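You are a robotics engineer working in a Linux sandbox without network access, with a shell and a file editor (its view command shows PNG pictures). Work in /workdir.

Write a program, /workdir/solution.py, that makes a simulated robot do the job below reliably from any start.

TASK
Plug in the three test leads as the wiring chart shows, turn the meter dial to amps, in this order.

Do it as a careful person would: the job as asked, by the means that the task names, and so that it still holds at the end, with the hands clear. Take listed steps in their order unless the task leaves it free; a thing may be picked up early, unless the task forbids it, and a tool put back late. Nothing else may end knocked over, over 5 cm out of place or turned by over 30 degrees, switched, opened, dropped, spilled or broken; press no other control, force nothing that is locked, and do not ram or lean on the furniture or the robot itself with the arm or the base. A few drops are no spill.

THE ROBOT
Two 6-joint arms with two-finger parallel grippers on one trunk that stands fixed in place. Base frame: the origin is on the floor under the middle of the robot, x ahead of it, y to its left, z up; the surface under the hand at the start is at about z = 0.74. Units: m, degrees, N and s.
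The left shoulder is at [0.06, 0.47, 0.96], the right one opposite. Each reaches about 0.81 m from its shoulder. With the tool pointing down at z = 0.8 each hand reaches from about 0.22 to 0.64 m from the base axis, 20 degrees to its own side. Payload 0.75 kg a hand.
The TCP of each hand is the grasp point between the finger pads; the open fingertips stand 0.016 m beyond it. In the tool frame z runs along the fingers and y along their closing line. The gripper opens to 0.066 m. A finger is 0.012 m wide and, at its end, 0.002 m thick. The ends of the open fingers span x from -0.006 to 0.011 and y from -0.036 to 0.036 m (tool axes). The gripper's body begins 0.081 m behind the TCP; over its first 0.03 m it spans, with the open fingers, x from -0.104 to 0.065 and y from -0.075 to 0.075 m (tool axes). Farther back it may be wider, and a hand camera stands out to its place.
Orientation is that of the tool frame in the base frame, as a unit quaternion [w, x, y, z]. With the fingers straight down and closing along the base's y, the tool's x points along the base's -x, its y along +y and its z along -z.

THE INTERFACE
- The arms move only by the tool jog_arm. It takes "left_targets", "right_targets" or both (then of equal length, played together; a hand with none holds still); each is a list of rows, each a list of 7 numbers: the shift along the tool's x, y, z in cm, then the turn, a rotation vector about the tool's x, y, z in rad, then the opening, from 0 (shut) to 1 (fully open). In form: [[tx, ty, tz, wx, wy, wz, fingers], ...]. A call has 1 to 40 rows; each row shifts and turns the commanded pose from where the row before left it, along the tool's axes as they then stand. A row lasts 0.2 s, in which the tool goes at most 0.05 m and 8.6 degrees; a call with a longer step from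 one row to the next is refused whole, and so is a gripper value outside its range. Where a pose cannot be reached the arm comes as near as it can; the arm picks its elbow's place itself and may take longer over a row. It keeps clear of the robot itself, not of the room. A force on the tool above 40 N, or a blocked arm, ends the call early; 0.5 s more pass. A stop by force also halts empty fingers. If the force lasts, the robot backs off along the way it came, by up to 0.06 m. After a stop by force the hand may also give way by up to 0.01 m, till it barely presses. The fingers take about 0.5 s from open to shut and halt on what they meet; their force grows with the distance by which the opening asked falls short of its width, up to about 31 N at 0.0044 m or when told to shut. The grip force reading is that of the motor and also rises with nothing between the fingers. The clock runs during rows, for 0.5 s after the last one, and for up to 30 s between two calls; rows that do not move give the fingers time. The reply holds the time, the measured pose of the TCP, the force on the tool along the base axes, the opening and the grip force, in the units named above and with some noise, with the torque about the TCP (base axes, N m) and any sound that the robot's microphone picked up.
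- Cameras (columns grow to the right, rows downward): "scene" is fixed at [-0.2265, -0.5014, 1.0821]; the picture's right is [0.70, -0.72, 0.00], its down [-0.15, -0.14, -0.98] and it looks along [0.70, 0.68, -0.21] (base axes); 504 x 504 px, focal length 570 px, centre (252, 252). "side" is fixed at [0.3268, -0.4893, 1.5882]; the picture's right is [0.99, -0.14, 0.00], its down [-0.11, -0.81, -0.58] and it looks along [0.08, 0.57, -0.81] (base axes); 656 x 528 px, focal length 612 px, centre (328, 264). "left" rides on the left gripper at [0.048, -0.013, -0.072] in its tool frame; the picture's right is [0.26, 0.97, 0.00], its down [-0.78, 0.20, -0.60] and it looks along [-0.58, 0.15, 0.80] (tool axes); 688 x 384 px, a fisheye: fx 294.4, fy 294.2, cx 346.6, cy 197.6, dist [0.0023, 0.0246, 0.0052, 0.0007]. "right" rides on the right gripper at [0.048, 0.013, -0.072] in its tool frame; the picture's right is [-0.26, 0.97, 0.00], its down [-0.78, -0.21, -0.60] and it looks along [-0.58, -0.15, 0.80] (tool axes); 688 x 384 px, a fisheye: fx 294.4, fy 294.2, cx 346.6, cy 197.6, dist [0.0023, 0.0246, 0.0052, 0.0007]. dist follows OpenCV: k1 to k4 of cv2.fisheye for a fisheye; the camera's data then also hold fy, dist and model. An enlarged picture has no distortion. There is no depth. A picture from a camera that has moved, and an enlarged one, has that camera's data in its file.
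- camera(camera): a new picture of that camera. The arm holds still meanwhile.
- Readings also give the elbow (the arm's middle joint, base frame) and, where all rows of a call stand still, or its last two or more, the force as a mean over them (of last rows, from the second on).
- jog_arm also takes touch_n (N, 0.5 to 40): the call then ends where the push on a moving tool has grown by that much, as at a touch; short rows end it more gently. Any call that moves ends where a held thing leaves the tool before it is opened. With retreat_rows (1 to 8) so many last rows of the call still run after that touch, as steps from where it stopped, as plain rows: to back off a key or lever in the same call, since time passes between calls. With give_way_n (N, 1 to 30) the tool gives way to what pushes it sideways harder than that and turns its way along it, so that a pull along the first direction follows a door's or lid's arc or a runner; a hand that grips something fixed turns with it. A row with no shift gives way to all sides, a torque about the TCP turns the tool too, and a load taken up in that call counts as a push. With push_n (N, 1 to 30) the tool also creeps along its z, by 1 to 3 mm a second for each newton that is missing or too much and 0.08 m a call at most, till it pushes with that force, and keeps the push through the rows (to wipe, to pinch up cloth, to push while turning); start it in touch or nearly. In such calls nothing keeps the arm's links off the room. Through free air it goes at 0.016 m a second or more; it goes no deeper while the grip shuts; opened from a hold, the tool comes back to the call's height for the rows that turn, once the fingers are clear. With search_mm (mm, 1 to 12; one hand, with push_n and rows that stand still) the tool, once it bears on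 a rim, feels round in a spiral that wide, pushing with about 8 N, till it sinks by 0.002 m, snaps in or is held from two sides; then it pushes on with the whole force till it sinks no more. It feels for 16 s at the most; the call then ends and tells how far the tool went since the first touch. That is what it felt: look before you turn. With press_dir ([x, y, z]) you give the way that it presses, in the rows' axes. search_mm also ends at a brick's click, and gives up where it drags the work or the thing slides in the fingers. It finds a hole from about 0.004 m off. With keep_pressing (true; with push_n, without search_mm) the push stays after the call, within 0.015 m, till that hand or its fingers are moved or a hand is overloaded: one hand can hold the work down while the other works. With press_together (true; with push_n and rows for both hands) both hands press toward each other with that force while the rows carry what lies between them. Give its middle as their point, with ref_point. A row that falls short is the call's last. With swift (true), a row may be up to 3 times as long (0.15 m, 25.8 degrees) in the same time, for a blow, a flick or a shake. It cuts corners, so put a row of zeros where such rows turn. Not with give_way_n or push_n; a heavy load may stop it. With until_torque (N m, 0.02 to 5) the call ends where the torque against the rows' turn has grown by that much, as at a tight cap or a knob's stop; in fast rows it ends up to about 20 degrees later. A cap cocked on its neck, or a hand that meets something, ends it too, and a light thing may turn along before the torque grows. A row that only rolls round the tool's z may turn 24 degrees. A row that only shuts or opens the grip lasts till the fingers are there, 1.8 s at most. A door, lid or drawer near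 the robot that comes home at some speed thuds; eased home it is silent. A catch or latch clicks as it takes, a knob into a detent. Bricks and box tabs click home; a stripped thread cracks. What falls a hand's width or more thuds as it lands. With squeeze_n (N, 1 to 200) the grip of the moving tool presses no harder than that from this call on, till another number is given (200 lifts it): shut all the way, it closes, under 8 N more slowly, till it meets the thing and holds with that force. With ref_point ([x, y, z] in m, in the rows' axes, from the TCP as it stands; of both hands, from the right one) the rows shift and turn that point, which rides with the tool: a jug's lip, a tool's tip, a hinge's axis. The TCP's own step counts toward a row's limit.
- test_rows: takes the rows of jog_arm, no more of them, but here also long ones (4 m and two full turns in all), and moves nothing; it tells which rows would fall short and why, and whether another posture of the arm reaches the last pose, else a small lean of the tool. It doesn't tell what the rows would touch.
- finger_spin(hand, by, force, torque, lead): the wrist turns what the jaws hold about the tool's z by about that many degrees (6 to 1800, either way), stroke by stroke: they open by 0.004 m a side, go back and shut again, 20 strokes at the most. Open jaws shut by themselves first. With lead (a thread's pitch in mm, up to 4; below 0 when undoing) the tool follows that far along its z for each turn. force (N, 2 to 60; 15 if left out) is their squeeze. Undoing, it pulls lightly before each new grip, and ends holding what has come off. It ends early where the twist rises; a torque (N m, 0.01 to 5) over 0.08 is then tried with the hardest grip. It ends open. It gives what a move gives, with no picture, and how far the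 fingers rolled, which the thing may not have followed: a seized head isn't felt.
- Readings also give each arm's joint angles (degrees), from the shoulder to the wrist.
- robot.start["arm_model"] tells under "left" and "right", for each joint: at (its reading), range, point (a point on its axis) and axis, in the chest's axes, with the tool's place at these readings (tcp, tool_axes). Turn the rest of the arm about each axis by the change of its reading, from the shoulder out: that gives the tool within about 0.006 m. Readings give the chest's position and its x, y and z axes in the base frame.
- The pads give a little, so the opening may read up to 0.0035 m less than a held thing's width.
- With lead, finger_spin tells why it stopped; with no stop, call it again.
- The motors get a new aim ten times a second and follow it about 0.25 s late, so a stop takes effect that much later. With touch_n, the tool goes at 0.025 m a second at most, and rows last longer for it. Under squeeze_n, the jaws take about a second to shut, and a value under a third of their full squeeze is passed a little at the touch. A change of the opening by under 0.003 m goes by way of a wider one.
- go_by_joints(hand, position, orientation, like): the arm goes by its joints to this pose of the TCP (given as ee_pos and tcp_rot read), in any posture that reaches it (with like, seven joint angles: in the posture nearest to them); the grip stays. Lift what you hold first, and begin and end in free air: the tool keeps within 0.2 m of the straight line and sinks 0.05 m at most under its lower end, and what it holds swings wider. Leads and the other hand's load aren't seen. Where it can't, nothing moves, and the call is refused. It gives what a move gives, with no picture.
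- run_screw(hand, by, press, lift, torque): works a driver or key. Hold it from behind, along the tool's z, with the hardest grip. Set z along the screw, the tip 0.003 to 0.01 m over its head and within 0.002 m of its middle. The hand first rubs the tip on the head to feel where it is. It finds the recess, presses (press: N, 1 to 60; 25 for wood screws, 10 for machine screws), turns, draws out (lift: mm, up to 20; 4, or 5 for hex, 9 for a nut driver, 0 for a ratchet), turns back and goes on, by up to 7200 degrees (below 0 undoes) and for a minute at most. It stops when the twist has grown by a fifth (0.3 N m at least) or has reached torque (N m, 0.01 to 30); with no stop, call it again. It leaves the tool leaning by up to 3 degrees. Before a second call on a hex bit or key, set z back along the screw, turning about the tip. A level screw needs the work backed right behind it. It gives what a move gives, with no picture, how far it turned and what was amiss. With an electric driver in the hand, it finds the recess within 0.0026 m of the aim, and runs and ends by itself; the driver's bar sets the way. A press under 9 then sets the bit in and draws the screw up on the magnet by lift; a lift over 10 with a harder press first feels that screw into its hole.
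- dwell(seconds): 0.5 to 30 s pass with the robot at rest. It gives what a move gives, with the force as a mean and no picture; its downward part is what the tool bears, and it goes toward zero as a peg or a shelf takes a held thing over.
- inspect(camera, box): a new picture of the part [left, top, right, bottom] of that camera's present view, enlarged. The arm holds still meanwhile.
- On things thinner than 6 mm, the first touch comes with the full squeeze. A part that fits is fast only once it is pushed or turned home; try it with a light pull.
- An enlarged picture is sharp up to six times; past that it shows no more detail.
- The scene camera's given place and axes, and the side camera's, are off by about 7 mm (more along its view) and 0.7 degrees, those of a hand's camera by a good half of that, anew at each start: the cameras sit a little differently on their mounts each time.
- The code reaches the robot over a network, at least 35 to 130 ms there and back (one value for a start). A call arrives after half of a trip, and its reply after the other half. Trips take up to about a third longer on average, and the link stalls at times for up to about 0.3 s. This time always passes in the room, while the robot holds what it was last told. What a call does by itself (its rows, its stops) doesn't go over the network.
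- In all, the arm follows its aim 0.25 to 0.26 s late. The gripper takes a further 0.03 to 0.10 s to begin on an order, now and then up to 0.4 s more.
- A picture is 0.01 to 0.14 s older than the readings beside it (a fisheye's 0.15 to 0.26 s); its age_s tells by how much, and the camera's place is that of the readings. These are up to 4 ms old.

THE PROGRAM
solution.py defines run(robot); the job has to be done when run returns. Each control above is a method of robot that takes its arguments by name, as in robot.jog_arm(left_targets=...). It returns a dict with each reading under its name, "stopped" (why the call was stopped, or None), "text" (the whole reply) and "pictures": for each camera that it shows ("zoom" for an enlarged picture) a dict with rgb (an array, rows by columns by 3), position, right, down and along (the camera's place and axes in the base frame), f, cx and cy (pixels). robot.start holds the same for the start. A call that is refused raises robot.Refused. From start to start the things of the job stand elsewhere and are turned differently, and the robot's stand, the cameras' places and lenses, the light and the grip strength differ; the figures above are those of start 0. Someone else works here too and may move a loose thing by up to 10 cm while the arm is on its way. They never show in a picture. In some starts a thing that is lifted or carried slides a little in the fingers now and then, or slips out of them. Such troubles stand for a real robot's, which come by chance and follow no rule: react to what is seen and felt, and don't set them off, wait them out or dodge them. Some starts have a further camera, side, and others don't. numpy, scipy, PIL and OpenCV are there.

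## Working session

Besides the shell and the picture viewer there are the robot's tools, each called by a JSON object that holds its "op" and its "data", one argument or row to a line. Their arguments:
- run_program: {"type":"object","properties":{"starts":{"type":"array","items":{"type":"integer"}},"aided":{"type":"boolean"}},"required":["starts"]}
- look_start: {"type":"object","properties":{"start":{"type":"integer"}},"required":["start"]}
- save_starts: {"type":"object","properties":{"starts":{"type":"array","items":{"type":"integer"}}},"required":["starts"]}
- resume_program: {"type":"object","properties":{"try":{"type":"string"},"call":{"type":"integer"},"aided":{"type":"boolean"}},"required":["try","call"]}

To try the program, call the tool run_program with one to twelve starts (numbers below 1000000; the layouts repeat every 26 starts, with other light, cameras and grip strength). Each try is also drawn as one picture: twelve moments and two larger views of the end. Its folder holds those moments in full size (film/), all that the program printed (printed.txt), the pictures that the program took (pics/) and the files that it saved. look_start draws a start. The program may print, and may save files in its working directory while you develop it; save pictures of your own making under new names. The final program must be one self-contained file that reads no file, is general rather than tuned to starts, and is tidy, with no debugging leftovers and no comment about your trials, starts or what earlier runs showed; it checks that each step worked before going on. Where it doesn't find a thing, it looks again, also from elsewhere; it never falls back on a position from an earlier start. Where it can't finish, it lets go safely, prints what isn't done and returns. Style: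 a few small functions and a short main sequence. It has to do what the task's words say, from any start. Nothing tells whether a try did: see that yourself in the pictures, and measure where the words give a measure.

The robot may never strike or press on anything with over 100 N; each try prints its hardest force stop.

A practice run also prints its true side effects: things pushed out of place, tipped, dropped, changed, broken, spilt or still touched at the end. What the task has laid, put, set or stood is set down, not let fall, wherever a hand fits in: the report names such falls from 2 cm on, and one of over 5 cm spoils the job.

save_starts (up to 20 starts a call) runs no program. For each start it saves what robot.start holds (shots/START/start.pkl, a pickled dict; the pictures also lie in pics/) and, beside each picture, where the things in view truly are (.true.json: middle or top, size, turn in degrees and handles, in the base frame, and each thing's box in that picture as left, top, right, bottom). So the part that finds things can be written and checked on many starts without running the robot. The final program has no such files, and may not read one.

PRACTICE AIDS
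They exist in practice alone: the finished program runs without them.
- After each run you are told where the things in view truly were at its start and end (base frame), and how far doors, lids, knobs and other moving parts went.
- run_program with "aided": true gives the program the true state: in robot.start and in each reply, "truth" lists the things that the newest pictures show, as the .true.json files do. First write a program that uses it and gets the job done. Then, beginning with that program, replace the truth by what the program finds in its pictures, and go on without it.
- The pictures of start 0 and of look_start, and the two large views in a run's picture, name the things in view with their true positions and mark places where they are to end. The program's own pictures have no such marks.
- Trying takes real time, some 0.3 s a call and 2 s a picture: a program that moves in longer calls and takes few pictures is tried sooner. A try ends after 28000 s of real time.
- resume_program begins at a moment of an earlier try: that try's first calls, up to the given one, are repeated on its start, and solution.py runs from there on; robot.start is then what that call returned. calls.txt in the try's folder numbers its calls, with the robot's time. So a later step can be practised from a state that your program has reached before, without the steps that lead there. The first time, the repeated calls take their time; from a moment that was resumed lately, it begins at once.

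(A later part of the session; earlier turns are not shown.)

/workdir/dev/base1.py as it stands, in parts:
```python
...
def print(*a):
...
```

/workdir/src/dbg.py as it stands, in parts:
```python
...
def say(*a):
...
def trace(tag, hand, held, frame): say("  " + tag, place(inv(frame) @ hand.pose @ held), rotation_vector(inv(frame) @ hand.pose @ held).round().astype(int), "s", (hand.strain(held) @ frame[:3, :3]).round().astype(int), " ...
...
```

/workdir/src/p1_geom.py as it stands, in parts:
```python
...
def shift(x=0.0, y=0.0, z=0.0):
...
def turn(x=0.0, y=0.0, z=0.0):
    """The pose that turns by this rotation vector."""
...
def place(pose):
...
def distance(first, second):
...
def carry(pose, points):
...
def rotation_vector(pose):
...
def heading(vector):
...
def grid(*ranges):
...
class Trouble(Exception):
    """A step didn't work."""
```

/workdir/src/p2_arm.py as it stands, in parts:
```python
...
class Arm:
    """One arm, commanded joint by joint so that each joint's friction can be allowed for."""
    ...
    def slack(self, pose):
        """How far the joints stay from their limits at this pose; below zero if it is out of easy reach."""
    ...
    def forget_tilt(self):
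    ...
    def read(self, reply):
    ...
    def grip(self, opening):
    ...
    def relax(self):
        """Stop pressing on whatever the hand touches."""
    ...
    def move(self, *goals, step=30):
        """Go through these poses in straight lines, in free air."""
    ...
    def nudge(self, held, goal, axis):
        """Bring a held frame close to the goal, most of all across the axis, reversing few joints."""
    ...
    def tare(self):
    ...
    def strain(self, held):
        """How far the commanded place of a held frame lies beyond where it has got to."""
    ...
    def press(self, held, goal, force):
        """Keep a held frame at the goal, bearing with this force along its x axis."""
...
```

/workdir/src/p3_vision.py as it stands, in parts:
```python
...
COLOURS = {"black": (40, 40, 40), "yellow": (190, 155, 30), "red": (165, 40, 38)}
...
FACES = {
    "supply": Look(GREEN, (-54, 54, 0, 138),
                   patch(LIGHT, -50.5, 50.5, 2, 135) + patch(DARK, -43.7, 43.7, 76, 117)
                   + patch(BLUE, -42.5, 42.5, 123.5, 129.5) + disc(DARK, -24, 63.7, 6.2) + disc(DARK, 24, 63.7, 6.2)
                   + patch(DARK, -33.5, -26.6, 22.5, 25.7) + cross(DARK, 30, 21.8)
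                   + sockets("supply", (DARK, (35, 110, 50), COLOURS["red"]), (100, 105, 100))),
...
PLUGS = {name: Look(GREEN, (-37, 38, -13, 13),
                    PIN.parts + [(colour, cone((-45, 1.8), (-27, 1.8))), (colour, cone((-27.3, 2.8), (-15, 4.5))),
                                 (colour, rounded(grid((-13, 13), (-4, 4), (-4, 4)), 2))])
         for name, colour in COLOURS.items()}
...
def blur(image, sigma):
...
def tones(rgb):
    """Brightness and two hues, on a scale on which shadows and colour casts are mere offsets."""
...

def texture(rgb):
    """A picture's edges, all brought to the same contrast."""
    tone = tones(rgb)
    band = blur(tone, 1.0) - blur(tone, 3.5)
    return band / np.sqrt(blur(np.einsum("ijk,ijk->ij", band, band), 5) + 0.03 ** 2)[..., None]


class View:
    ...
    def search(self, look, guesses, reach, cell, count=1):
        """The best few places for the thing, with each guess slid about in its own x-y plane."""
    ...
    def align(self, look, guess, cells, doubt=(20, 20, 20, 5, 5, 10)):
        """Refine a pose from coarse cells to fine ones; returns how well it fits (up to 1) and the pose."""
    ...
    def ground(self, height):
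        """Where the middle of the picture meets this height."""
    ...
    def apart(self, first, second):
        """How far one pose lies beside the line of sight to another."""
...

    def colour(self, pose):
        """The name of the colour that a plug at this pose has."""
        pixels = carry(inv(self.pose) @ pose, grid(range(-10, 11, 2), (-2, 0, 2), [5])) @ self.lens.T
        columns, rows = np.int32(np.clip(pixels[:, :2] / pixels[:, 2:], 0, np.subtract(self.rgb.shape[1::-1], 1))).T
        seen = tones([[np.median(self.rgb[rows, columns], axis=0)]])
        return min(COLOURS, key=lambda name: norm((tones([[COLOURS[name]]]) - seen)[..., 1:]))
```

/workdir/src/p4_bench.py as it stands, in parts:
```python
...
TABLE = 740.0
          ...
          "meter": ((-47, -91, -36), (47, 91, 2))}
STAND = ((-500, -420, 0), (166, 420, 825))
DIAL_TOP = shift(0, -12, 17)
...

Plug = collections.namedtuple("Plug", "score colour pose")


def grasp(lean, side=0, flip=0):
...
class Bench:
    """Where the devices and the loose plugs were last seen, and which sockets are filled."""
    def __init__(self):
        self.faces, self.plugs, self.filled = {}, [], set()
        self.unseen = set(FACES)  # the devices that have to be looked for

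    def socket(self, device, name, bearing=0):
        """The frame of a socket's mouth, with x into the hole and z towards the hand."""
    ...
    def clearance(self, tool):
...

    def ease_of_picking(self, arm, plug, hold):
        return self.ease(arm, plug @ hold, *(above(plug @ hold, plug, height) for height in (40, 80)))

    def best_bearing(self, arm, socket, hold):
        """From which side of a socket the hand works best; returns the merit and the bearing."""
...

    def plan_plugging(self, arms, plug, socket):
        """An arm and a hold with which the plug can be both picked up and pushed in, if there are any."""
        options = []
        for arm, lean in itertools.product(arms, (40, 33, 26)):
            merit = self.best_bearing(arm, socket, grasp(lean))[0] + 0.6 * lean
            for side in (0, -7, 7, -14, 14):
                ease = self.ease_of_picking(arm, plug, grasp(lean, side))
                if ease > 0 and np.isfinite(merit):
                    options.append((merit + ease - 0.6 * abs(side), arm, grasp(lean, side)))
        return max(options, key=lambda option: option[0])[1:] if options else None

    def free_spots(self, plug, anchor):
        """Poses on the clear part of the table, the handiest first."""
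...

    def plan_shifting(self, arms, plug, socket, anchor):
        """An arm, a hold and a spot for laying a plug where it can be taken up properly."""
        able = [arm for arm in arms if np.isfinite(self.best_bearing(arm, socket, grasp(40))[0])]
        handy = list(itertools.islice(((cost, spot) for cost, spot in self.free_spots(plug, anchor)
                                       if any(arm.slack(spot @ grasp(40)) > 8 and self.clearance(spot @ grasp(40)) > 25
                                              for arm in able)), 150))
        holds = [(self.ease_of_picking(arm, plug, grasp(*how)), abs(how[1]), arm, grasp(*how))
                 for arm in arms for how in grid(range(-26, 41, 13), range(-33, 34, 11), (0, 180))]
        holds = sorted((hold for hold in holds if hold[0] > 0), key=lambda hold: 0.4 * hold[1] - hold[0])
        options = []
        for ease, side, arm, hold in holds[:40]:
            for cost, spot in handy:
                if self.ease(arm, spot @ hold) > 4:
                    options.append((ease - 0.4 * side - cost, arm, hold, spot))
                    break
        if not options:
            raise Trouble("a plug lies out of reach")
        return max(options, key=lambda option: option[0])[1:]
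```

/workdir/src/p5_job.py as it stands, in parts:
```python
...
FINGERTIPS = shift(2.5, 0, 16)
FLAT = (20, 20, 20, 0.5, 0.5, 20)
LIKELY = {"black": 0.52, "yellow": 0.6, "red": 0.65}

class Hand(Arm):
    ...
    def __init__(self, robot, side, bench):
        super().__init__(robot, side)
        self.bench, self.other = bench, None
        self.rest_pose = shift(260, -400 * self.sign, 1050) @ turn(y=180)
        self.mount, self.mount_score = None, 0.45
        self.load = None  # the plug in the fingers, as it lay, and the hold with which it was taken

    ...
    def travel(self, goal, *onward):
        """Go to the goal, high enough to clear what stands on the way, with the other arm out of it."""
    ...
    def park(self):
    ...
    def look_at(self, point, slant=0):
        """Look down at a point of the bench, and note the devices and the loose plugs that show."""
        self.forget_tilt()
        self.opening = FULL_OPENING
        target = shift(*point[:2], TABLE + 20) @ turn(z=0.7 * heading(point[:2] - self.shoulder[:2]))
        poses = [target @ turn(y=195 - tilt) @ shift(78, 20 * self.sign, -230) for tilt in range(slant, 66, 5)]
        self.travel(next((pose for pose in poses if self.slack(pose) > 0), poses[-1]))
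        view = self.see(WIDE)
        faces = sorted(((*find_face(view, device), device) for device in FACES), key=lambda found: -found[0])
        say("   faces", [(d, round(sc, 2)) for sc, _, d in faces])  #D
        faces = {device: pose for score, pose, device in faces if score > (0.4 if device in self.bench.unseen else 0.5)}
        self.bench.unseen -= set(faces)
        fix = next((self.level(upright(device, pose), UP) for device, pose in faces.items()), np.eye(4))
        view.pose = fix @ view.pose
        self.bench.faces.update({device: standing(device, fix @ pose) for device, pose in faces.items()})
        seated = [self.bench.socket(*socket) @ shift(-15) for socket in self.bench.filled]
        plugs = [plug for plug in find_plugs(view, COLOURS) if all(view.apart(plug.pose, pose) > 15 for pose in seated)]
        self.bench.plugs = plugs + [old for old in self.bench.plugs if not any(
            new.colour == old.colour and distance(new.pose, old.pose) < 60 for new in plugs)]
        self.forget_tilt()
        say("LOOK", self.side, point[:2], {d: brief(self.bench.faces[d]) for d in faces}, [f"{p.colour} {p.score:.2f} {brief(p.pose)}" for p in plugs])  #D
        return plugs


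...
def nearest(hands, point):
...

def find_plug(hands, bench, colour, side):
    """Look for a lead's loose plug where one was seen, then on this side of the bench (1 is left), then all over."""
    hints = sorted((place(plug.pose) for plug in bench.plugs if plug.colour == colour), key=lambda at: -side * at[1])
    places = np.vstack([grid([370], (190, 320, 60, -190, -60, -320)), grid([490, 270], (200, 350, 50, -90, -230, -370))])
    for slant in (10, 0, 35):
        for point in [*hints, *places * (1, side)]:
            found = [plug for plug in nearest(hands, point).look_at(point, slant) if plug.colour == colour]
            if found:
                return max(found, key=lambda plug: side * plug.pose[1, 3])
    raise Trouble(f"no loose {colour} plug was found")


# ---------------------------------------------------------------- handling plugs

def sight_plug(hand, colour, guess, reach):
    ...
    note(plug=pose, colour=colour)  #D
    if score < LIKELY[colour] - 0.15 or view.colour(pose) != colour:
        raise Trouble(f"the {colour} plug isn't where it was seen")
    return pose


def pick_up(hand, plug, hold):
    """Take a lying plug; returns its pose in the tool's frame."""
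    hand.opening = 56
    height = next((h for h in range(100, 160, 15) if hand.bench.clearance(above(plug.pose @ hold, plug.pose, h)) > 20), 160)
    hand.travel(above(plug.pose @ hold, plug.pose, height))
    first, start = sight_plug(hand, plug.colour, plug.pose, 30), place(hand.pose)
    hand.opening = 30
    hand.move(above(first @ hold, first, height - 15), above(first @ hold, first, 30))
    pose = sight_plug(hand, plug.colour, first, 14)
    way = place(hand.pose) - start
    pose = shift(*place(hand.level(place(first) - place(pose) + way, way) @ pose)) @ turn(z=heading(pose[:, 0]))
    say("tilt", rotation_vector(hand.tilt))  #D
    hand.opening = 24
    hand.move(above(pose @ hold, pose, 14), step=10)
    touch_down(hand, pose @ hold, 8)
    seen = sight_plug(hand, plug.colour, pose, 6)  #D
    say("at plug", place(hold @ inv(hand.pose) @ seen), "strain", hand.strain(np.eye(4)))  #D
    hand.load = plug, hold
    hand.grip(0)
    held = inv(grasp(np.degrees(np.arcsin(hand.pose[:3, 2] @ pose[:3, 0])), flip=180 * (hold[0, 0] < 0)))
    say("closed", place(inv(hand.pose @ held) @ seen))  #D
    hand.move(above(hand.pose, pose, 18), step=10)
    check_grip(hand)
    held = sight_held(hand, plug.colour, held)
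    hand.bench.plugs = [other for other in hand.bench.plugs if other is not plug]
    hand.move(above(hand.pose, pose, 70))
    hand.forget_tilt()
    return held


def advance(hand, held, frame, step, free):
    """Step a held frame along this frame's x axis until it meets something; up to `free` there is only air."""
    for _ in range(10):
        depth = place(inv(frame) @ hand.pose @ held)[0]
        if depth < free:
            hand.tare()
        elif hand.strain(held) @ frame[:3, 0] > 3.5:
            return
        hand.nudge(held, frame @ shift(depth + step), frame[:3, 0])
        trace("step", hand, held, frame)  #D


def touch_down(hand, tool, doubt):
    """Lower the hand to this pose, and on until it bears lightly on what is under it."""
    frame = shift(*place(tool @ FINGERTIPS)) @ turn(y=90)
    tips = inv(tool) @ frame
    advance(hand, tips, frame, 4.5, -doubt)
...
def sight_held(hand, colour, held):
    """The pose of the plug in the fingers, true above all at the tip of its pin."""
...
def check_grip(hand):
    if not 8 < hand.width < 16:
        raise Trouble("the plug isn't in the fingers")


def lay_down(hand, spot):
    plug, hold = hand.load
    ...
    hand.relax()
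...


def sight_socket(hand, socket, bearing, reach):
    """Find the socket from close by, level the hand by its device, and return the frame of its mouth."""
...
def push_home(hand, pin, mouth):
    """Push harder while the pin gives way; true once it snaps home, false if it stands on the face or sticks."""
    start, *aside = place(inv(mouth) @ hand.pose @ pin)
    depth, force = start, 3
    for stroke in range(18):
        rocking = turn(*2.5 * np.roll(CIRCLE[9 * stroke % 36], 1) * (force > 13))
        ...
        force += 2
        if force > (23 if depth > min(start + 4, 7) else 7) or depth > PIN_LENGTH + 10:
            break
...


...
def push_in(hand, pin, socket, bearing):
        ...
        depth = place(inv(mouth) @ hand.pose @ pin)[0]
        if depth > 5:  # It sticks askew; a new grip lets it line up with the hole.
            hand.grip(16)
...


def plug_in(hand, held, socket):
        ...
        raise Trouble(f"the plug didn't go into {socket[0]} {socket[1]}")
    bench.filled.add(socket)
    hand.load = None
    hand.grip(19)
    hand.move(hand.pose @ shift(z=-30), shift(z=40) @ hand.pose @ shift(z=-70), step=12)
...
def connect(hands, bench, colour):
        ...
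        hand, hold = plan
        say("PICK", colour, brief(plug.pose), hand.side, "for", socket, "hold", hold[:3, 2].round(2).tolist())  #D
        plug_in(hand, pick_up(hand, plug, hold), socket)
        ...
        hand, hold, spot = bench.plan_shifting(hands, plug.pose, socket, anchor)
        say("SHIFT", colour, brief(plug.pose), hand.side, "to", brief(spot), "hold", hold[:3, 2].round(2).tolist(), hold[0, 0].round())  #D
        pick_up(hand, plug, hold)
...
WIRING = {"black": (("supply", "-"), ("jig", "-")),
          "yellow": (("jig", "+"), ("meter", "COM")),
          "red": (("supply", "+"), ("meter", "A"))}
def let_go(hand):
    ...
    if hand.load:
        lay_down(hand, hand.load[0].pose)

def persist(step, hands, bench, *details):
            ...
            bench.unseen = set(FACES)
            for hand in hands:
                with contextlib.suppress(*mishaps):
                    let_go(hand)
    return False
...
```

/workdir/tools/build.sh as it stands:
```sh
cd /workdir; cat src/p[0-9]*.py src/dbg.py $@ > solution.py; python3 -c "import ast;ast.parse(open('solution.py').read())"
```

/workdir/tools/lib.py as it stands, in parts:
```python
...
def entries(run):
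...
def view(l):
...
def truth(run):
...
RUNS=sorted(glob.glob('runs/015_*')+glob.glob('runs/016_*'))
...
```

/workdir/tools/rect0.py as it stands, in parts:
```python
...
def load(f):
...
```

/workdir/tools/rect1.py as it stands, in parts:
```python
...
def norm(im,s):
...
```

```bash
cd /workdir && cp -r src src_028 && cat > /tmp/ed.py <<'E'
import re,sys
def sub(f,a,b,n=1):
    p='/workdir/src/'+f; s=open(p).read()
    assert s.count(a)>=1,(f,a[:60])
    assert n==0 or s.count(a)==n,(f,a[:60],s.count(a))
    open(p,'w').write(s.replace(a,b))
def fn(f,name,new,indent=''):
    """replace a whole def"""
    p='/workdir/src/'+f; s=open(p).read()
    m=re.search(r'^'+indent+r'def '+name+r'\(.*?(?=\n+(?:'+(indent+r'def |' if indent else '')+r'[^\s])|\n*\Z)',s,re.S|re.M)
    assert m,(f,name)
    open(p,'w').write(s[:m.start()]+new.strip('\n')+s[m.end():])
E
cp /tmp/ed.py tools/ed.py; cat > /tmp/e1.py <<'E'
from ed import *
fn('p3_vision.py','colour','''
    def colour(self, pose):
        """The name of the colour that a plug at this pose has."""
        pixels = carry(inv(self.pose) @ pose, grid(range(-10, 11, 2), (-2, 0, 2), [5])) @ self.lens.T
        columns, rows = np.int32(np.clip(pixels[:, :2] / pixels[:, 2:], 0, np.subtract(self.rgb.shape[1::-1], 1))).T
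        masks = colour_masks([self.softened[1][rows, columns]])
        return max(masks, key=lambda name: masks[name].sum())

    def spots(self, colour, plane, reach):
        """The middles of the patches of this colour in a plane that are as thick as a plug."""
        image, inside = self.unwarp(plane, (-reach, reach, -reach, reach), 1)
        depth = blur(cv2.distanceTransform(colour_masks(image)[colour] * inside, cv2.DIST_L2, 5), 1.5)
        ridges = (depth > 4) & (depth < 10) & (depth == cv2.dilate(depth, np.ones((19, 19))))
        return [plane @ shift(x - reach, y - reach) for y, x in np.argwhere(ridges)]
''','    ')
fn('p3_vision.py','flatten','''
    def unwarp(self, pose, window, cell):
        """What is seen in a window of the pose's x-y plane, and which cells are in the picture."""
        left, right, bottom, top = window
        seen = inv(self.pose) @ pose
        warp = self.lens @ seen[:3, [0, 1, 3]] @ [[cell, 0, left], [0, cell, bottom], [0, 0, 1]]
        level = int(np.clip(np.log2(cell * self.lens[0, 0] / norm(place(seen))) - 0.3, 0, 4))
        size = int((right - left) / cell), int((top - bottom) / cell)
        flags = cv2.WARP_INVERSE_MAP | cv2.INTER_LINEAR
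        image = cv2.warpPerspective(self.softened[level], warp, size, flags=flags, borderMode=cv2.BORDER_REPLICATE)
        inside = cv2.warpPerspective(np.ones(self.rgb.shape[:2], np.uint8), warp, size, flags=flags)
        return image, cv2.erode(inside, np.ones((5, 5), np.uint8))

    def flatten(self, pose, window, cell):
        image, inside = self.unwarp(pose, window, cell)
        return texture(image) * inside[..., None], inside
''','    ')
sub('p3_vision.py','def texture(rgb):','''def colour_masks(rgb):
    _, redness, yellowness = cv2.split(tones(rgb))
    return {"black": (abs(redness) < 0.18) & (yellowness < 0.15), "yellow": (abs(redness - 0.15) < 0.25) & (yellowness > 0.22),
            "red": (redness > 0.35) & (yellowness < 0.22)}


def texture(rgb):''')
fn('p5_job.py','find_plugs','''
def find_plugs(view):
    table = shift(*view.ground(TABLE + 6))
    reach, yaws = 0.7 * distance(view.pose, table), np.array([turn(z=yaw) for yaw in range(0, 360, 12)])
    fits, plugs = [], []
    for colour, look in PLUGS.items():
        guesses = view.search(look, table @ yaws, reach, 2, count=5)
        guesses += [view.search(look, spot @ yaws, 10, 2)[0] for spot in view.spots(colour, table, reach)]
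        fits += [(*view.align(look, guess @ turn(z=flip), (1.5, 0.8), FLAT), colour)
                 for guess in guesses if view.colour(guess) == colour for flip in (0, 180)]
    for score, pose, colour in sorted(fits, key=lambda fit: -fit[0]):
        if score > LIKELY[colour] and all(view.apart(pose, plug.pose) > 9 for plug in plugs):
            plugs.append(Plug(score, colour, pose))
    return plugs
''')
sub('p5_job.py','find_plugs(view, COLOURS)','find_plugs(view)')
E
python3 /tmp/e1.py; cat > tools/adj.py <<'E'
from lib import *
for k in LIKELY: LIKELY[k]-=0.1
run=glob.glob('runs/'+sys.argv[1]+'*')[0]; E=entries(run)
for l in E:
    if int(sys.argv[2])<=l['n']<=int(sys.argv[3]) and 'face' not in l and 'plug' not in l:
        v=view(l); v.pose=l['pose']; t=time.time(); P=find_plugs(v); T=shift(*v.ground(746))
        print(l['n'],round(time.time()-t,1),[len(v.spots(c,T,.7*distance(v.pose,T))) for c in COLOURS],["%s %.2f (%d %d %d|%d)"%(p.colour[0],p.score,*place(p.pose),heading(p.pose[:,0])) for p in P])
E
python3 tools/adj.py 028_start0 96 150
```

```text
99 3.6 [8, 0, 3] ['r 0.87 (309 -154 747|-91)', 'b 0.47 (418 -46 737|-75)']
101 2.6 [5, 0, 2] ['r 0.86 (310 -158 742|-92)']
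103 5.3 [17, 6, 7] ['r 0.87 (308 -149 748|-92)', 'y 0.61 (392 -21 762|-91)', 'b 0.60 (417 -46 739|-76)', 'b 0.49 (308 54 768|98)']
106 4.8 [18, 4, 1] ['r 0.89 (330 373 748|84)', 'y 0.79 (396 373 746|87)', 'b 0.44 (342 59 753|-89)', 'b 0.42 (564 46 778|164)']
108 4.6 [14, 4, 1] ['r 0.69 (292 -137 750|-94)', 'b 0.60 (404 -47 735|-80)', 'y 0.56 (385 -13 747|-94)']
110 5.2 [19, 5, 1] ['r 0.89 (322 370 747|84)', 'y 0.78 (387 369 745|87)', 'b 0.42 (361 182 753|-77)']
113 3.9 [8, 1, 0] ['b 0.63 (416 -48 736|-77)', 'y 0.63 (398 -28 753|-91)']
115 3.2 [5, 1, 0] []
117 3.9 [8, 3, 0] ['y 0.71 (398 -20 752|-91)', 'b 0.66 (416 -47 739|-77)']
120 4.7 [16, 5, 0] ['y 0.65 (384 -12 742|-93)', 'b 0.59 (399 -38 743|-79)']
122 7.1 [39, 6, 0] ['y 0.85 (391 374 751|88)', 'b 0.51 (498 331 756|-6)']
124 5.2 [24, 1, 0] ['y 0.85 (384 373 751|88)']
127 4.2 [11, 4, 1] ['r 0.81 (310 -151 746|-91)', 'y 0.55 (387 -28 766|-90)', 'b 0.43 (417 -45 746|-73)', 'b 0.42 (377 -262 754|-173)']
129 5.5 [6, 5, 0] []
131 7.5 [30, 0, 1] ['r 0.80 (308 -149 746|-91)', 'y 0.58 (389 -19 762|-92)', 'b 0.46 (416 -45 745|-75)']
134 3.4 [5, 1, 0] ['y 0.55 (376 -10 758|-94)', 'b 0.45 (405 -50 736|-79)']
136 4.0 [12, 2, 1] ['r 0.86 (330 370 745|84)', 'y 0.52 (399 372 739|86)']
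138 3.6 [9, 1, 1] ['r 0.86 (321 367 743|84)', 'y 0.75 (386 367 741|86)']
141 4.7 [22, 0, 2] ['r 0.90 (310 -155 750|-92)', 'b 0.55 (417 -48 737|-76)', 'b 0.44 (326 -57 757|93)']
143 3.6 [10, 0, 1] ['r 0.87 (309 -159 742|-92)']
145 5.3 [15, 5, 2] ['r 0.87 (308 -148 750|-92)', 'y 0.61 (393 -20 761|-91)', 'b 0.60 (416 -47 740|-76)', 'b 0.46 (310 61 758|101)']
148 4.9 [18, 3, 2] ['r 0.89 (329 372 751|84)', 'y 0.81 (394 372 748|87)', 'b 0.43 (405 10 750|-58)']
150 4.5 [15, 5, 1] ['r 0.69 (293 -136 755|-94)', 'b 0.59 (404 -46 738|-79)', 'y 0.54 (387 -15 745|-93)', 'b 0.47 (323 -64 762|-96)']
```

```bash
cd /workdir && cat > /tmp/e2.py <<'E'
from ed import *
fn('p3_vision.py','spots','''
    def spots(self, colour, plane, reach):
        """The middles of those patches of this colour in a plane that have about the size of a plug."""
        image, inside = self.unwarp(plane, (-reach, reach, -reach, reach), 1)
        thick = cv2.distanceTransform(colour_masks(image)[colour] * inside, cv2.DIST_L2, 5) > 4
        _, _, sizes, middles = cv2.connectedComponentsWithStats(np.uint8(thick))
        return [plane @ shift(*middle - reach) for size, middle in zip(sizes[:, -1], middles) if 40 < size < 500]
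''','    ')
sub('p4_bench.py','(166, 420, 825)','(180, 420, 835)')
sub('p4_bench.py','''Plug = collections.namedtuple("Plug", "score colour pose")
''','''Plug = collections.namedtuple("Plug", "score colour pose")
Hold = collections.namedtuple("Hold", "lean side yaw", defaults=(0, 0))
''')
fn('p4_bench.py','grasp','''
def grasp(lean, side=0, yaw=0):
    """The tool's pose on a plug whose pin points along x: it leans over the cable, so that its camera sees the pin."""
    return shift(-5) @ turn(z=yaw) @ turn(x=side) @ turn(y=-lean) @ turn(x=180) @ shift(z=-10 - abs(lean) / 12)


def squared(hold):
    """The yaw that is left of a hold once the jaws have turned the plug square to themselves."""
    return 180 * round(hold.yaw / 180)
''')
fn('p4_bench.py','above','''
def above(tool, height):
    """The tool drawn back from a lying plug, which stays in sight between the fingers."""
    back = np.array([max(tool[2, 0], 0.15), 0, tool[2, 2]])
    return tool @ shift(*back * height / norm(back))
''')
sub('p4_bench.py','''        self.unseen = set(FACES)  # the devices that have to be looked for
''','''        self.unseen = set(FACES)  # the devices that have to be looked for
        self.tried = collections.Counter()  # the arms and holds tried since the last plug went in
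''')
fn('p4_bench.py','ease_of_picking','''
    def picks(self, arms, plug, leans, sides, yaws):
        """The arms and holds that can take a plug, each with its merit."""
        for arm, hold in itertools.product(arms, map(Hold._make, grid(leans, sides, yaws))):
            tool = plug @ grasp(*hold)
            ease = self.ease(arm, tool, above(tool, 40), above(tool, 80))
            stale = sum(count for (side, other), count in self.tried.items()
                        if side == arm.side and norm(np.subtract(other, hold)) < 12)
            if ease > 0:
                yield ease - 0.6 * abs(hold.side) - 0.25 * abs(hold.yaw - squared(hold)) - 6 * stale, arm, hold
''','    ')
fn('p4_bench.py','plan_plugging','''
    def plan_plugging(self, arms, plug, socket):
        """An arm and a hold with which the plug can be both picked up and pushed in, if there are any."""
        options = []
        for arm, lean in itertools.product(arms, (40, 33, 26)):
            merit = self.best_bearing(arm, socket, grasp(lean))[0] + 0.6 * lean
            if np.isfinite(merit):
                options += [(merit + ease, arm, hold)
                            for ease, _, hold in self.picks([arm], plug, [lean], range(-14, 15, 7), range(-24, 25, 12))]
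        return max(options, key=lambda option: option[0])[1:] if options else None
''','    ')
fn('p4_bench.py','plan_shifting','''
    def plan_shifting(self, arms, plug, socket, anchor):
        """An arm, a hold and the tool's pose for laying a plug where it can be taken up properly."""
        able = [arm for arm in arms if np.isfinite(self.best_bearing(arm, socket, grasp(40))[0])]
        handy = list(itertools.islice(((cost, spot) for cost, spot in self.free_spots(plug, anchor)
                                       if any(arm.slack(spot @ grasp(40)) > 8 and self.clearance(spot @ grasp(40)) > 20
                                              for arm in able)), 150))
        picks = self.picks(arms, plug, range(-26, 41, 11), range(-20, 21, 10), grid((0, 180), range(-30, 31, 15)).sum(1))
        options = []
        for merit, arm, hold in sorted(picks, key=lambda pick: -pick[0])[:40]:
            for cost, spot in handy:
                tool = spot @ grasp(hold.lean, 0, squared(hold))
                if self.ease(arm, tool) > 4:
                    options.append((merit - cost, arm, hold, tool))
                    break
        if not options:
            raise Trouble("a plug lies out of reach")
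        return max(options, key=lambda option: option[0])[1:]
''','    ')
J='p5_job.py'
sub(J,'LIKELY = {"black": 0.52, "yellow": 0.6, "red": 0.65}','LIKELY = {"black": 0.53, "yellow": 0.57, "red": 0.62}')
sub(J,'the plug in the fingers, as it lay, and the hold with which it was taken',"the plug in the fingers, as it lay, and the tool's pose as it was taken")
sub(J,'''        poses = [target @ turn(y=195 - tilt) @ shift(78, 20 * self.sign, -230) for tilt in range(slant, 66, 5)]
        self.travel(next((pose for pose in poses if self.slack(pose) > 0), poses[-1]))
''','''        poses = [target @ turn(y=195 - tilt) @ shift(78, 20 * self.sign, -230)
                 for tilt in sorted(range(0, 66, 5), key=lambda tilt: abs(tilt - slant))]
        self.travel(max(poses, key=lambda pose: min(0, self.slack(pose), pose[0, 3] - 190)))
''')
sub(J,'''        if score > LIKELY[colour] and all(view.apart(pose, plug.pose) > 9 for plug in plugs):
            plugs.append(Plug(score, colour, pose))''','''        if score > LIKELY[colour] - 0.08 and all(view.apart(pose, plug.pose) > 9 for plug in plugs):
            plugs.append(Plug(score - LIKELY[colour], colour, pose))''')
fn(J,'find_plug','''
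def find_plug(hands, bench, colour, side):
    """Look for a lead's loose plug where one was seen, then on this side of the bench (1 is left), then all over."""
    places = np.vstack([grid([370], (190, 60, 320, -60, -190, -320)), grid([490, 270], (200, 350, 50, -90, -230, -370))])
    for slant, needed in ((10, 0), (0, -0.04), (35, -0.08)):
        hints = [place(plug.pose) for plug in bench.plugs if plug.colour == colour and plug.score > needed - 0.04]
        for point in [*sorted(hints, key=lambda at: -side * at[1]), *places * (1, side)]:
            plugs = nearest(hands, point).look_at(point, slant)
            found = [plug for plug in plugs if plug.colour == colour and plug.score > needed]
            if found:
                return max(found, key=lambda plug: side * plug.pose[1, 3])
    raise Trouble(f"no loose {colour} plug was found")
''')
sub(J,'LIKELY[colour] - 0.15 or','LIKELY[colour] - 0.2 or')
fn(J,'pick_up','''
def pick_up(hand, plug, hold):
    """Take a lying plug; returns its pose in the tool's frame."""
    hand.bench.tried[hand.side, hold] += 1
    hand.opening, grip = 56, grasp(*hold)
    height = next((h for h in range(100, 160, 15) if hand.bench.clearance(above(plug.pose @ grip, h)) > 20), 160)
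    hand.travel(above(plug.pose @ grip, height))
    first, start = sight_plug(hand, plug.colour, plug.pose, 30), place(hand.pose)
    hand.opening = 36
    hand.move(above(first @ grip, height - 15), above(first @ grip, 30))
    pose = sight_plug(hand, plug.colour, first, 14)
    way = place(hand.pose) - start
    pose = shift(*place(hand.level(place(first) - place(pose) + way, way) @ pose)) @ turn(z=heading(pose[:, 0]))
    say("tilt", rotation_vector(hand.tilt))  #D
    hand.opening = 22 + 0.35 * abs(hold.yaw - squared(hold))
    hand.move(above(pose @ grip, 14), step=10)
    touch_down(hand, pose @ grip)
    seen = pose  #D
    with contextlib.suppress(Trouble): seen = sight_plug(hand, plug.colour, pose, 6)  #D
    say("at plug", place(grip @ inv(hand.pose) @ seen), "strain", hand.strain(np.eye(4)))  #D
    hand.load = plug._replace(pose=pose), hand.pose
    hand.grip(0)
    held = inv(grasp(heading([-hand.pose[2, 2], hand.pose[2, 0]]), 0, squared(hold))) @ shift(z=1.2)
    hand.move(above(hand.pose, 18), step=10)
    say("width", hand.width)  #D
    check_grip(hand)
    held = sight_held(hand, plug.colour, held)
    hand.bench.plugs = [other for other in hand.bench.plugs if other is not plug]
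    hand.move(above(hand.pose, 70))
    hand.forget_tilt()
    return held
''')
fn(J,'advance','''
def advance(hand, held, frame, step, free):
    """Step a held frame along this frame's x axis until it meets something; up to `free` that is unlikely."""
    axis, drag = frame[:3, 0], 9
    depth = place(inv(frame) @ hand.pose @ held)[0]
    hand.tare()
    for _ in range(12):
        hand.nudge(held, frame @ shift(depth + step), axis)
        trace("step", hand, held, frame)  #D
        before, depth = depth, place(inv(frame) @ hand.pose @ held)[0]
        if -hand.force @ axis > drag + 6 or hand.strain(held) @ axis > (3.5 if depth > free else 6):
            return
        drag = np.clip(-hand.force @ axis, 3, drag)
        if before + 0.7 * step < depth < free:
            hand.tare()
''')
fn(J,'touch_down','''
def touch_down(hand, tool):
    """Lower the hand to this pose, and on until it bears lightly on what is under it."""
    frame = shift(*place(tool @ FINGERTIPS)) @ turn(y=90)
    tips = inv(tool) @ frame
    advance(hand, tips, frame, 3.8, -5)
    hand.press(tips, hand.pose @ tips, 2)
    trace("down", hand, tips, frame)  #D
''')
sub(J,'8 < hand.width < 16','9 < hand.width < 13.5')
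fn(J,'lay_down','''
def lay_down(hand, tool):
    plug, taken = hand.load
    hand.travel(above(tool, 70), above(tool, 24))
    touch_down(hand, tool)
    hand.relax()
    hand.grip(24)
    hand.load = None
    hand.bench.plugs.append(plug._replace(pose=tool @ inv(taken) @ plug.pose))
    hand.move(above(hand.pose, 90))
''')
sub(J,'''    start, *aside = place(inv(mouth) @ hand.pose @ pin)
    depth, force = start, 3
''','''    force, (depth, *aside) = 3, place(inv(mouth) @ hand.pose @ pin)
''')
sub(J,'(23 if depth > min(start + 4, 7) else 7)','(23 if depth > 3 else 9)')
sub(J,'if depth > 5:  #','if depth > 3.5:  #')
sub(J,'''    check_grip(hand)
    mouth = sight_socket(hand, socket, bearing, 40)
''','''    check_grip(hand)
    sight_held(hand, hand.load[0].colour, held)  #D
    mouth = sight_socket(hand, socket, bearing, 40)
''')
sub(J,'''    bench.filled.add(socket)
''','''    bench.filled.add(socket)
    bench.tried.clear()
''')
sub(J,'"hold", hold[:3, 2].round(2).tolist())','np.array(hold))')
sub(J,'"hold", hold[:3, 2].round(2).tolist(), hold[0, 0].round())','np.array(hold))')
sub(J,'lay_down(hand, hand.load[0].pose)','lay_down(hand, hand.load[1])')
sub(J,'''    for hand in hands:
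        hand.park()''','''    for hand in hands:
        with contextlib.suppress(Trouble, robot.Refused):
            hand.park()''')
sub('dbg.py','> 750','> 800')
E
python3 /tmp/e2.py && cat > tools/plan.py <<'E'
from lib import *
class R: start=pickle.load(open('shots/0/start.pkl','rb'))
A=[Arm(R,'left'),Arm(R,'right')]
for run in sorted(RUNS,key=lambda r:int(r.split('start')[1])):
    F,PL=truth(run); b=Bench(); b.faces=F; b.plugs=[Plug(0,c,p) for c,p in PL]; out=[]; t=time.time()
    if len(F)<3: print(run,'faces missing'); continue
    for c in WIRING:
        for k,s in enumerate(WIRING[c]):
            ps=[p for cc,p in PL if cc==c and (p[1,0]>0)==(k==0)]
            if not ps: out.append('?'); b.filled.add(s); continue
            pl=b.plan_plugging(A,ps[0],s)
            if pl: out.append("%s%d,%d,%d"%(pl[0].side[0],*pl[1]))
            else:
                try:
                    a,h,T=b.plan_shifting(A,ps[0],s,b.socket(*WIRING[c][0]) if k else None); out.append("SHIFT %s%d,%d,%d c%d"%(a.side[0],*h,b.clearance(ps[0]@grasp(*h))))
                except Trouble: out.append('NONE')
            b.filled.add(s)
    print(run.split('start')[1],round(time.time()-t,1),' | '.join(out))
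E
python3 tools/plan.py
```

```text
54 0.9 l40,0,0 | r40,0,24 | l40,0,0 | l40,0,0 | l40,14,24 | r40,-14,-24
55 1.1 l40,-14,-24 | r40,0,12 | r40,0,-12 | r40,0,0 | l40,7,12 | r40,-14,-24
57 0.9 l33,-14,-24 | r40,0,12 | r40,0,-24 | r26,0,0 | l40,0,0 | r40,0,0
61 1.0 l40,-14,-24 | l40,0,12 | l40,0,0 | r40,0,0 | l40,0,0 | r40,0,0
66 2.1 SHIFT l-26,0,0 c15 | l40,0,24 | l40,0,0 | r40,0,-12 | l40,0,24 | r40,0,0
73 1.1 l40,0,-24 | r40,0,12 | r40,0,0 | r40,0,0 | l40,14,24 | r40,-7,-24
77 3.2 SHIFT l29,0,180 c17 | r40,0,12 | SHIFT l-26,0,0 c68 | r40,0,0 | l40,0,-12 | r40,0,0
85 2.4 l40,-14,-24 | l40,0,24 | l26,0,-24 | SHIFT r-26,0,-15 c16 | l40,0,0 | r40,0,0
```

```bash
cd /workdir && sh tools/build.sh
```

```text
(no output)
```

{"op": "run_program", "data": {
  "starts": [0,1,2,3,4,5],
  "aided": true
}}

```text
start 0: the program ran to its end; ended at 50 s after 24 calls; force stops 0; side effects: black plug a is still touched; picture: runs/029_start0/film.png
truly, at the start (base frame, m): red test lead middle [0.312, 0.105, 0.743]; red banana plug middle [0.323, 0.367, 0.746], turned -87.0 degrees; red banana plug middle [0.301, -0.157, 0.746], turned -109.0 degrees; yellow test lead middle [0.389, 0.172, 0.743]; yellow banana plug middle [0.388, 0.369, 0.746], turned -72.0 degrees; yellow banana plug middle [0.391, -0.025, 0.746], turned -103.0 degrees; black test lead middle [0.432, 0.073, 0.743]; black banana plug middle [0.468, 0.288, 0.746], turned 102.0 degrees; black banana plug middle [0.367, -0.134, 0.746], turned 59.0 degrees; meter dial middle [0.58, -0.086, 0.782], turned to 0.0 degrees (shut 0.0, open 135.0); bench supply middle [0.59, 0.278, 0.81], turned -96.0 degrees; test jig middle [0.567, 0.085, 0.759], turned -103.0 degrees; teal microscope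 camera middle [0.353, 0.448, 0.759], turned -84.0 degrees; orange multimeter middle [0.591, -0.089, 0.758], turned -102.0 degrees; rubber eye cup middle [0.422, 0.472, 0.747], turned -90.0 degrees; eyepiece middle [0.488, 0.472, 0.764], turned -90.0 degrees
truly, at the end (base frame, m): red test lead middle [0.312, 0.105, 0.743]; red banana plug middle [0.323, 0.367, 0.746], turned -87.0 degrees; red banana plug middle [0.301, -0.157, 0.746], turned -109.0 degrees; yellow test lead middle [0.389, 0.172, 0.743]; yellow banana plug middle [0.388, 0.369, 0.746], turned -72.0 degrees; yellow banana plug middle [0.391, -0.025, 0.746], turned 66.0 degrees; black test lead middle [0.416, 0.082, 0.778]; black banana plug middle [0.472, 0.286, 0.831], turned 48.0 degrees; black banana plug middle [0.369, -0.131, 0.746], turned 58.0 degrees; meter dial middle [0.58, -0.086, 0.782], turned to 0.0 degrees (shut 0.0, open 135.0); bench supply middle [0.59, 0.278, 0.81], turned -96.0 degrees; eyepiece middle [0.488, 0.472, 0.764], turned -90.0 degrees; teal microscope camera middle [0.353, 0.448, 0.759], turned -84.0 degrees; rubber eye cup middle [0.422, 0.472, 0.747], turned -90.0 degrees; test jig middle [0.567, 0.085, 0.759], turned -103.0 degrees; binocular head middle [0.579, 0.473, 0.77], turned -94.0 degrees
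truly, parts that move: meter dial turns from 0 (shut) to 135 (open) degrees: 0 at the start, 0 to 0 on the way, 0 at the end

start 1: the program ran to its end; ended at 60 s after 25 calls; force stops 0; side effects: black plug b is still touched; picture: runs/029_start1/film.png
truly, at the start (base frame, m): red test lead middle [0.248, 0.059, 0.743]; red banana plug middle [0.25, 0.321, 0.746], turned -85.0 degrees; red banana plug middle [0.246, -0.203, 0.746], turned -107.0 degrees; yellow test lead middle [0.341, -0.027, 0.743]; yellow banana plug middle [0.333, 0.169, 0.746], turned -70.0 degrees; yellow banana plug middle [0.349, -0.225, 0.746], turned -101.0 degrees; black test lead middle [0.396, 0.108, 0.743]; black banana plug middle [0.365, 0.323, 0.746], turned -68.0 degrees; black banana plug middle [0.429, -0.106, 0.746], turned -104.0 degrees; meter dial middle [0.556, -0.094, 0.782], turned to 0.0 degrees (shut 0.0, open 135.0); orange multimeter middle [0.568, -0.092, 0.758], turned -80.0 degrees; bench supply middle [0.543, 0.259, 0.81], turned -76.0 degrees; test jig middle [0.551, 0.047, 0.759], turned -96.0 degrees; teal microscope camera middle [0.303, 0.398, 0.759], turned -84.0 degrees
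truly, at the end (base frame, m): red test lead middle [0.248, 0.059, 0.743]; red banana plug middle [0.25, 0.321, 0.746], turned -85.0 degrees; red banana plug middle [0.246, -0.203, 0.746], turned -107.0 degrees; yellow test lead middle [0.341, -0.027, 0.743]; yellow banana plug middle [0.333, 0.169, 0.746], turned -70.0 degrees; yellow banana plug middle [0.349, -0.225, 0.746], turned -101.0 degrees; black test lead middle [0.389, 0.108, 0.766]; black banana plug middle [0.365, 0.323, 0.746], turned 47.0 degrees; black banana plug middle [0.426, -0.098, 0.814], turned -77.0 degrees; meter dial middle [0.556, -0.094, 0.782], turned to 0.0 degrees (shut 0.0, open 135.0); orange multimeter middle [0.568, -0.092, 0.758], turned -80.0 degrees; test jig middle [0.551, 0.047, 0.759], turned -96.0 degrees; wiring chart middle [0.786, -0.068, 0.873], turned -90.0 degrees; bench supply middle [0.543, 0.259, 0.81], turned -76.0 degrees
truly, parts that move: meter dial turns from 0 (shut) to 135 (open) degrees: 0 at the start, 0 to 0 on the way, 0 at the end

start 2: the program ran to its end; ended at 44 s after 22 calls; force stops 0; side effects: black plug a is still touched; picture: runs/029_start2/film.png
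truly, at the start (base frame, m): red test lead middle [0.229, 0.015, 0.743]; red banana plug middle [0.223, 0.277, 0.746], turned -83.0 degrees; red banana plug middle [0.234, -0.247, 0.746], turned -105.0 degrees; yellow test lead middle [0.37, 0.144, 0.743]; yellow banana plug middle [0.383, 0.34, 0.746], turned -75.0 degrees; yellow banana plug middle [0.359, -0.053, 0.746], turned -155.0 degrees; black test lead middle [0.368, -0.02, 0.743]; black banana plug middle [0.294, 0.185, 0.746], turned -153.0 degrees; black banana plug middle [0.423, -0.23, 0.746], turned 24.0 degrees; meter dial middle [0.521, -0.107, 0.782], turned to 0.0 degrees (shut 0.0, open 135.0); teal microscope camera middle [0.303, 0.398, 0.759], turned -84.0 degrees; rubber eye cup middle [0.372, 0.422, 0.747], turned -90.0 degrees; eyepiece middle [0.438, 0.422, 0.764], turned -90.0 degrees; test jig middle [0.597, 0.026, 0.759], turned -77.0 degrees; bench supply middle [0.656, 0.252, 0.81], turned -63.0 degrees; orange multimeter middle [0.533, -0.107, 0.758], turned -91.0 degrees
truly, at the end (base frame, m): red test lead middle [0.229, 0.015, 0.743]; red banana plug middle [0.223, 0.277, 0.746], turned -83.0 degrees; red banana plug middle [0.234, -0.247, 0.746], turned -105.0 degrees; yellow test lead middle [0.37, 0.144, 0.743]; yellow banana plug middle [0.383, 0.34, 0.746], turned -76.0 degrees; yellow banana plug middle [0.359, -0.053, 0.746], turned -106.0 degrees; black test lead middle [0.359, -0.018, 0.777]; black banana plug middle [0.292, 0.185, 0.83], turned 176.0 degrees; black banana plug middle [0.422, -0.226, 0.746], turned 10.0 degrees; meter dial middle [0.521, -0.107, 0.782], turned to 0.0 degrees (shut 0.0, open 135.0); teal microscope camera middle [0.303, 0.398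, 0.759], turned -84.0 degrees; rubber eye cup middle [0.372, 0.422, 0.747], turned -90.0 degrees; eyepiece middle [0.438, 0.422, 0.764], turned -90.0 degrees; red column knob middle [0.303, 0.467, 0.748], turned -90.0 degrees; rubber eye cup middle [0.372, 0.492, 0.747], turned -90.0 degrees; test jig middle [0.597, 0.026, 0.759], turned -77.0 degrees
truly, parts that move: meter dial turns from 0 (shut) to 135 (open) degrees: 0 at the start, 0 to 0 on the way, 0 at the end

start 3: the program ran to its end; ended at 48 s after 23 calls; force stops 0; side effects: black plug a is still touched; picture: runs/029_start3/film.png
truly, at the start (base frame, m): red test lead middle [0.244, -0.041, 0.743]; red banana plug middle [0.256, 0.221, 0.746], turned -87.0 degrees; red banana plug middle [0.231, -0.303, 0.746], turned -109.0 degrees; yellow test lead middle [0.382, -0.087, 0.743]; yellow banana plug middle [0.421, 0.106, 0.746], turned -84.0 degrees; yellow banana plug middle [0.344, -0.28, 0.746], turned -114.0 degrees; black test lead middle [0.48, -0.059, 0.756]; black banana plug middle [0.494, 0.155, 0.746], turned -30.0 degrees; black banana plug middle [0.438, -0.275, 0.746], turned 136.0 degrees; meter dial middle [0.56, -0.136, 0.782], turned to 0.0 degrees (shut 0.0, open 135.0); orange multimeter middle [0.572, -0.134, 0.758], turned -82.0 degrees; test jig middle [0.529, 0.021, 0.759], turned -68.0 degrees; teal microscope camera middle [0.303, 0.348, 0.759], turned -84.0 degrees
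truly, at the end (base frame, m): red test lead middle [0.244, -0.041, 0.743]; red banana plug middle [0.256, 0.221, 0.746], turned -87.0 degrees; red banana plug middle [0.231, -0.303, 0.746], turned -109.0 degrees; yellow test lead middle [0.382, -0.087, 0.743]; yellow banana plug middle [0.421, 0.106, 0.746], turned -84.0 degrees; yellow banana plug middle [0.344, -0.28, 0.746], turned -114.0 degrees; black test lead middle [0.448, -0.043, 0.782]; black banana plug middle [0.485, 0.167, 0.828], turned -30.0 degrees; black banana plug middle [0.44, -0.26, 0.746], turned 167.0 degrees; meter dial middle [0.56, -0.136, 0.782], turned to 0.0 degrees (shut 0.0, open 135.0); bench supply middle [0.615, 0.193, 0.81], turned -90.0 degrees; test jig middle [0.529, 0.021, 0.759], turned -68.0 degrees; eyepiece middle [0.438, 0.372, 0.764], turned -90.0 degrees; binocular head middle [0.529, 0.373, 0.77], turned -94.0 degrees; rubber eye cup middle [0.372, 0.372, 0.747], turned -90.0 degrees; teal microscope camera middle [0.303, 0.348, 0.759], turned -84.0 degrees
truly, parts that move: meter dial turns from 0 (shut) to 135 (open) degrees: 0 at the start, 0 to 0 on the way, 0 at the end

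start 4: the program ran to its end; ended at 61 s after 26 calls; force stops 0; side effects: black plug a is still touched; picture: runs/029_start4/film.png
truly, at the start (base frame, m): red test lead middle [0.227, 0.076, 0.743]; red banana plug middle [0.222, 0.337, 0.746], turned -84.0 degrees; red banana plug middle [0.231, -0.186, 0.746], turned -105.0 degrees; yellow test lead middle [0.279, -0.031, 0.743]; yellow banana plug middle [0.289, 0.166, 0.746], turned -75.0 degrees; yellow banana plug middle [0.27, -0.228, 0.746], turned -106.0 degrees; black test lead middle [0.417, 0.02, 0.743]; black banana plug middle [0.423, 0.237, 0.746], turned -78.0 degrees; black banana plug middle [0.412, -0.197, 0.746], turned -114.0 degrees; meter dial middle [0.535, -0.154, 0.782], turned to 0.0 degrees (shut 0.0, open 135.0); test jig middle [0.54, 0.066, 0.759], turned -75.0 degrees; teal microscope camera middle [0.303, 0.398, 0.759], turned -84.0 degrees; orange multimeter middle [0.547, -0.158, 0.758], turned -112.0 degrees; bench supply middle [0.681, 0.248, 0.81], turned -75.0 degrees; eyepiece middle [0.438, 0.422, 0.764], turned -90.0 degrees; rubber eye cup middle [0.372, 0.422, 0.747], turned -90.0 degrees
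truly, at the end (base frame, m): red test lead middle [0.227, 0.076, 0.743]; red banana plug middle [0.222, 0.337, 0.746], turned -84.0 degrees; red banana plug middle [0.231, -0.186, 0.746], turned -105.0 degrees; yellow test lead middle [0.279, -0.031, 0.743]; yellow banana plug middle [0.289, 0.166, 0.746], turned -75.0 degrees; yellow banana plug middle [0.27, -0.228, 0.746], turned -106.0 degrees; black test lead middle [0.415, 0.03, 0.772]; black banana plug middle [0.42, 0.241, 0.827], turned 130.0 degrees; black banana plug middle [0.412, -0.185, 0.746], turned 88.0 degrees; meter dial middle [0.535, -0.154, 0.782], turned to 0.0 degrees (shut 0.0, open 135.0); eyepiece middle [0.438, 0.422, 0.764], turned -90.0 degrees; test jig middle [0.54, 0.066, 0.759], turned -75.0 degrees; rubber eye cup middle [0.372, 0.422, 0.747], turned -90.0 degrees; teal microscope camera middle [0.303, 0.398, 0.759], turned -84.0 degrees; binocular head middle [0.529, 0.423, 0.77], turned -94.0 degrees; bench supply middle [0.681, 0.248, 0.81], turned -75.0 degrees
truly, parts that move: meter dial turns from 0 (shut) to 135 (open) degrees: 0 at the start, 0 to 0 on the way, 0 at the end

start 5: the program ran to its end; ended at 63 s after 25 calls; force stops 0; side effects: black plug a is still touched; picture: runs/029_start5/film.png
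truly, at the start (base frame, m): red test lead middle [0.305, 0.002, 0.743]; red banana plug middle [0.305, 0.263, 0.746], turned -85.0 degrees; red banana plug middle [0.304, -0.261, 0.746], turned -106.0 degrees; yellow test lead middle [0.475, -0.123, 0.743]; yellow banana plug middle [0.474, 0.075, 0.746], turned 19.0 degrees; yellow banana plug middle [0.493, -0.318, 0.746], turned 150.0 degrees; black test lead middle [0.439, -0.135, 0.743]; black banana plug middle [0.425, 0.082, 0.746], turned -73.0 degrees; black banana plug middle [0.454, -0.351, 0.746], turned -108.0 degrees; meter dial middle [0.557, -0.192, 0.782], turned to 0.0 degrees (shut 0.0, open 135.0); orange multimeter middle [0.569, -0.192, 0.758], turned -90.0 degrees; teal microscope camera middle [0.353, 0.298, 0.759], turned -84.0 degrees; bench supply middle [0.619, 0.101, 0.81], turned -116.0 degrees; rubber eye cup middle [0.422, 0.322, 0.747], turned -90.0 degrees; eyepiece middle [0.488, 0.322, 0.764], turned -90.0 degrees
truly, at the end (base frame, m): red test lead middle [0.305, 0.002, 0.743]; red banana plug middle [0.305, 0.263, 0.746], turned -85.0 degrees; red banana plug middle [0.304, -0.261, 0.746], turned -106.0 degrees; yellow test lead middle [0.475, -0.123, 0.743]; yellow banana plug middle [0.474, 0.075, 0.746], turned 19.0 degrees; yellow banana plug middle [0.493, -0.318, 0.746], turned 150.0 degrees; black test lead middle [0.41, -0.117, 0.776]; black banana plug middle [0.407, 0.09, 0.832], turned -13.0 degrees; black banana plug middle [0.452, -0.329, 0.746], turned -172.0 degrees; meter dial middle [0.557, -0.192, 0.782], turned to 0.0 degrees (shut 0.0, open 135.0); bench supply middle [0.619, 0.101, 0.81], turned -116.0 degrees; teal microscope camera middle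 [0.353, 0.298, 0.759], turned -84.0 degrees; rubber eye cup middle [0.422, 0.322, 0.747], turned -90.0 degrees; eyepiece middle [0.488, 0.322, 0.764], turned -90.0 degrees; test jig middle [0.63, -0.052, 0.759], turned -88.0 degrees; red column knob middle [0.353, 0.367, 0.748], turned -90.0 degrees
truly, parts that move: meter dial turns from 0 (shut) to 135 (open) degrees: 0 at the start, 0 to 0 on the way, 0 at the end
```

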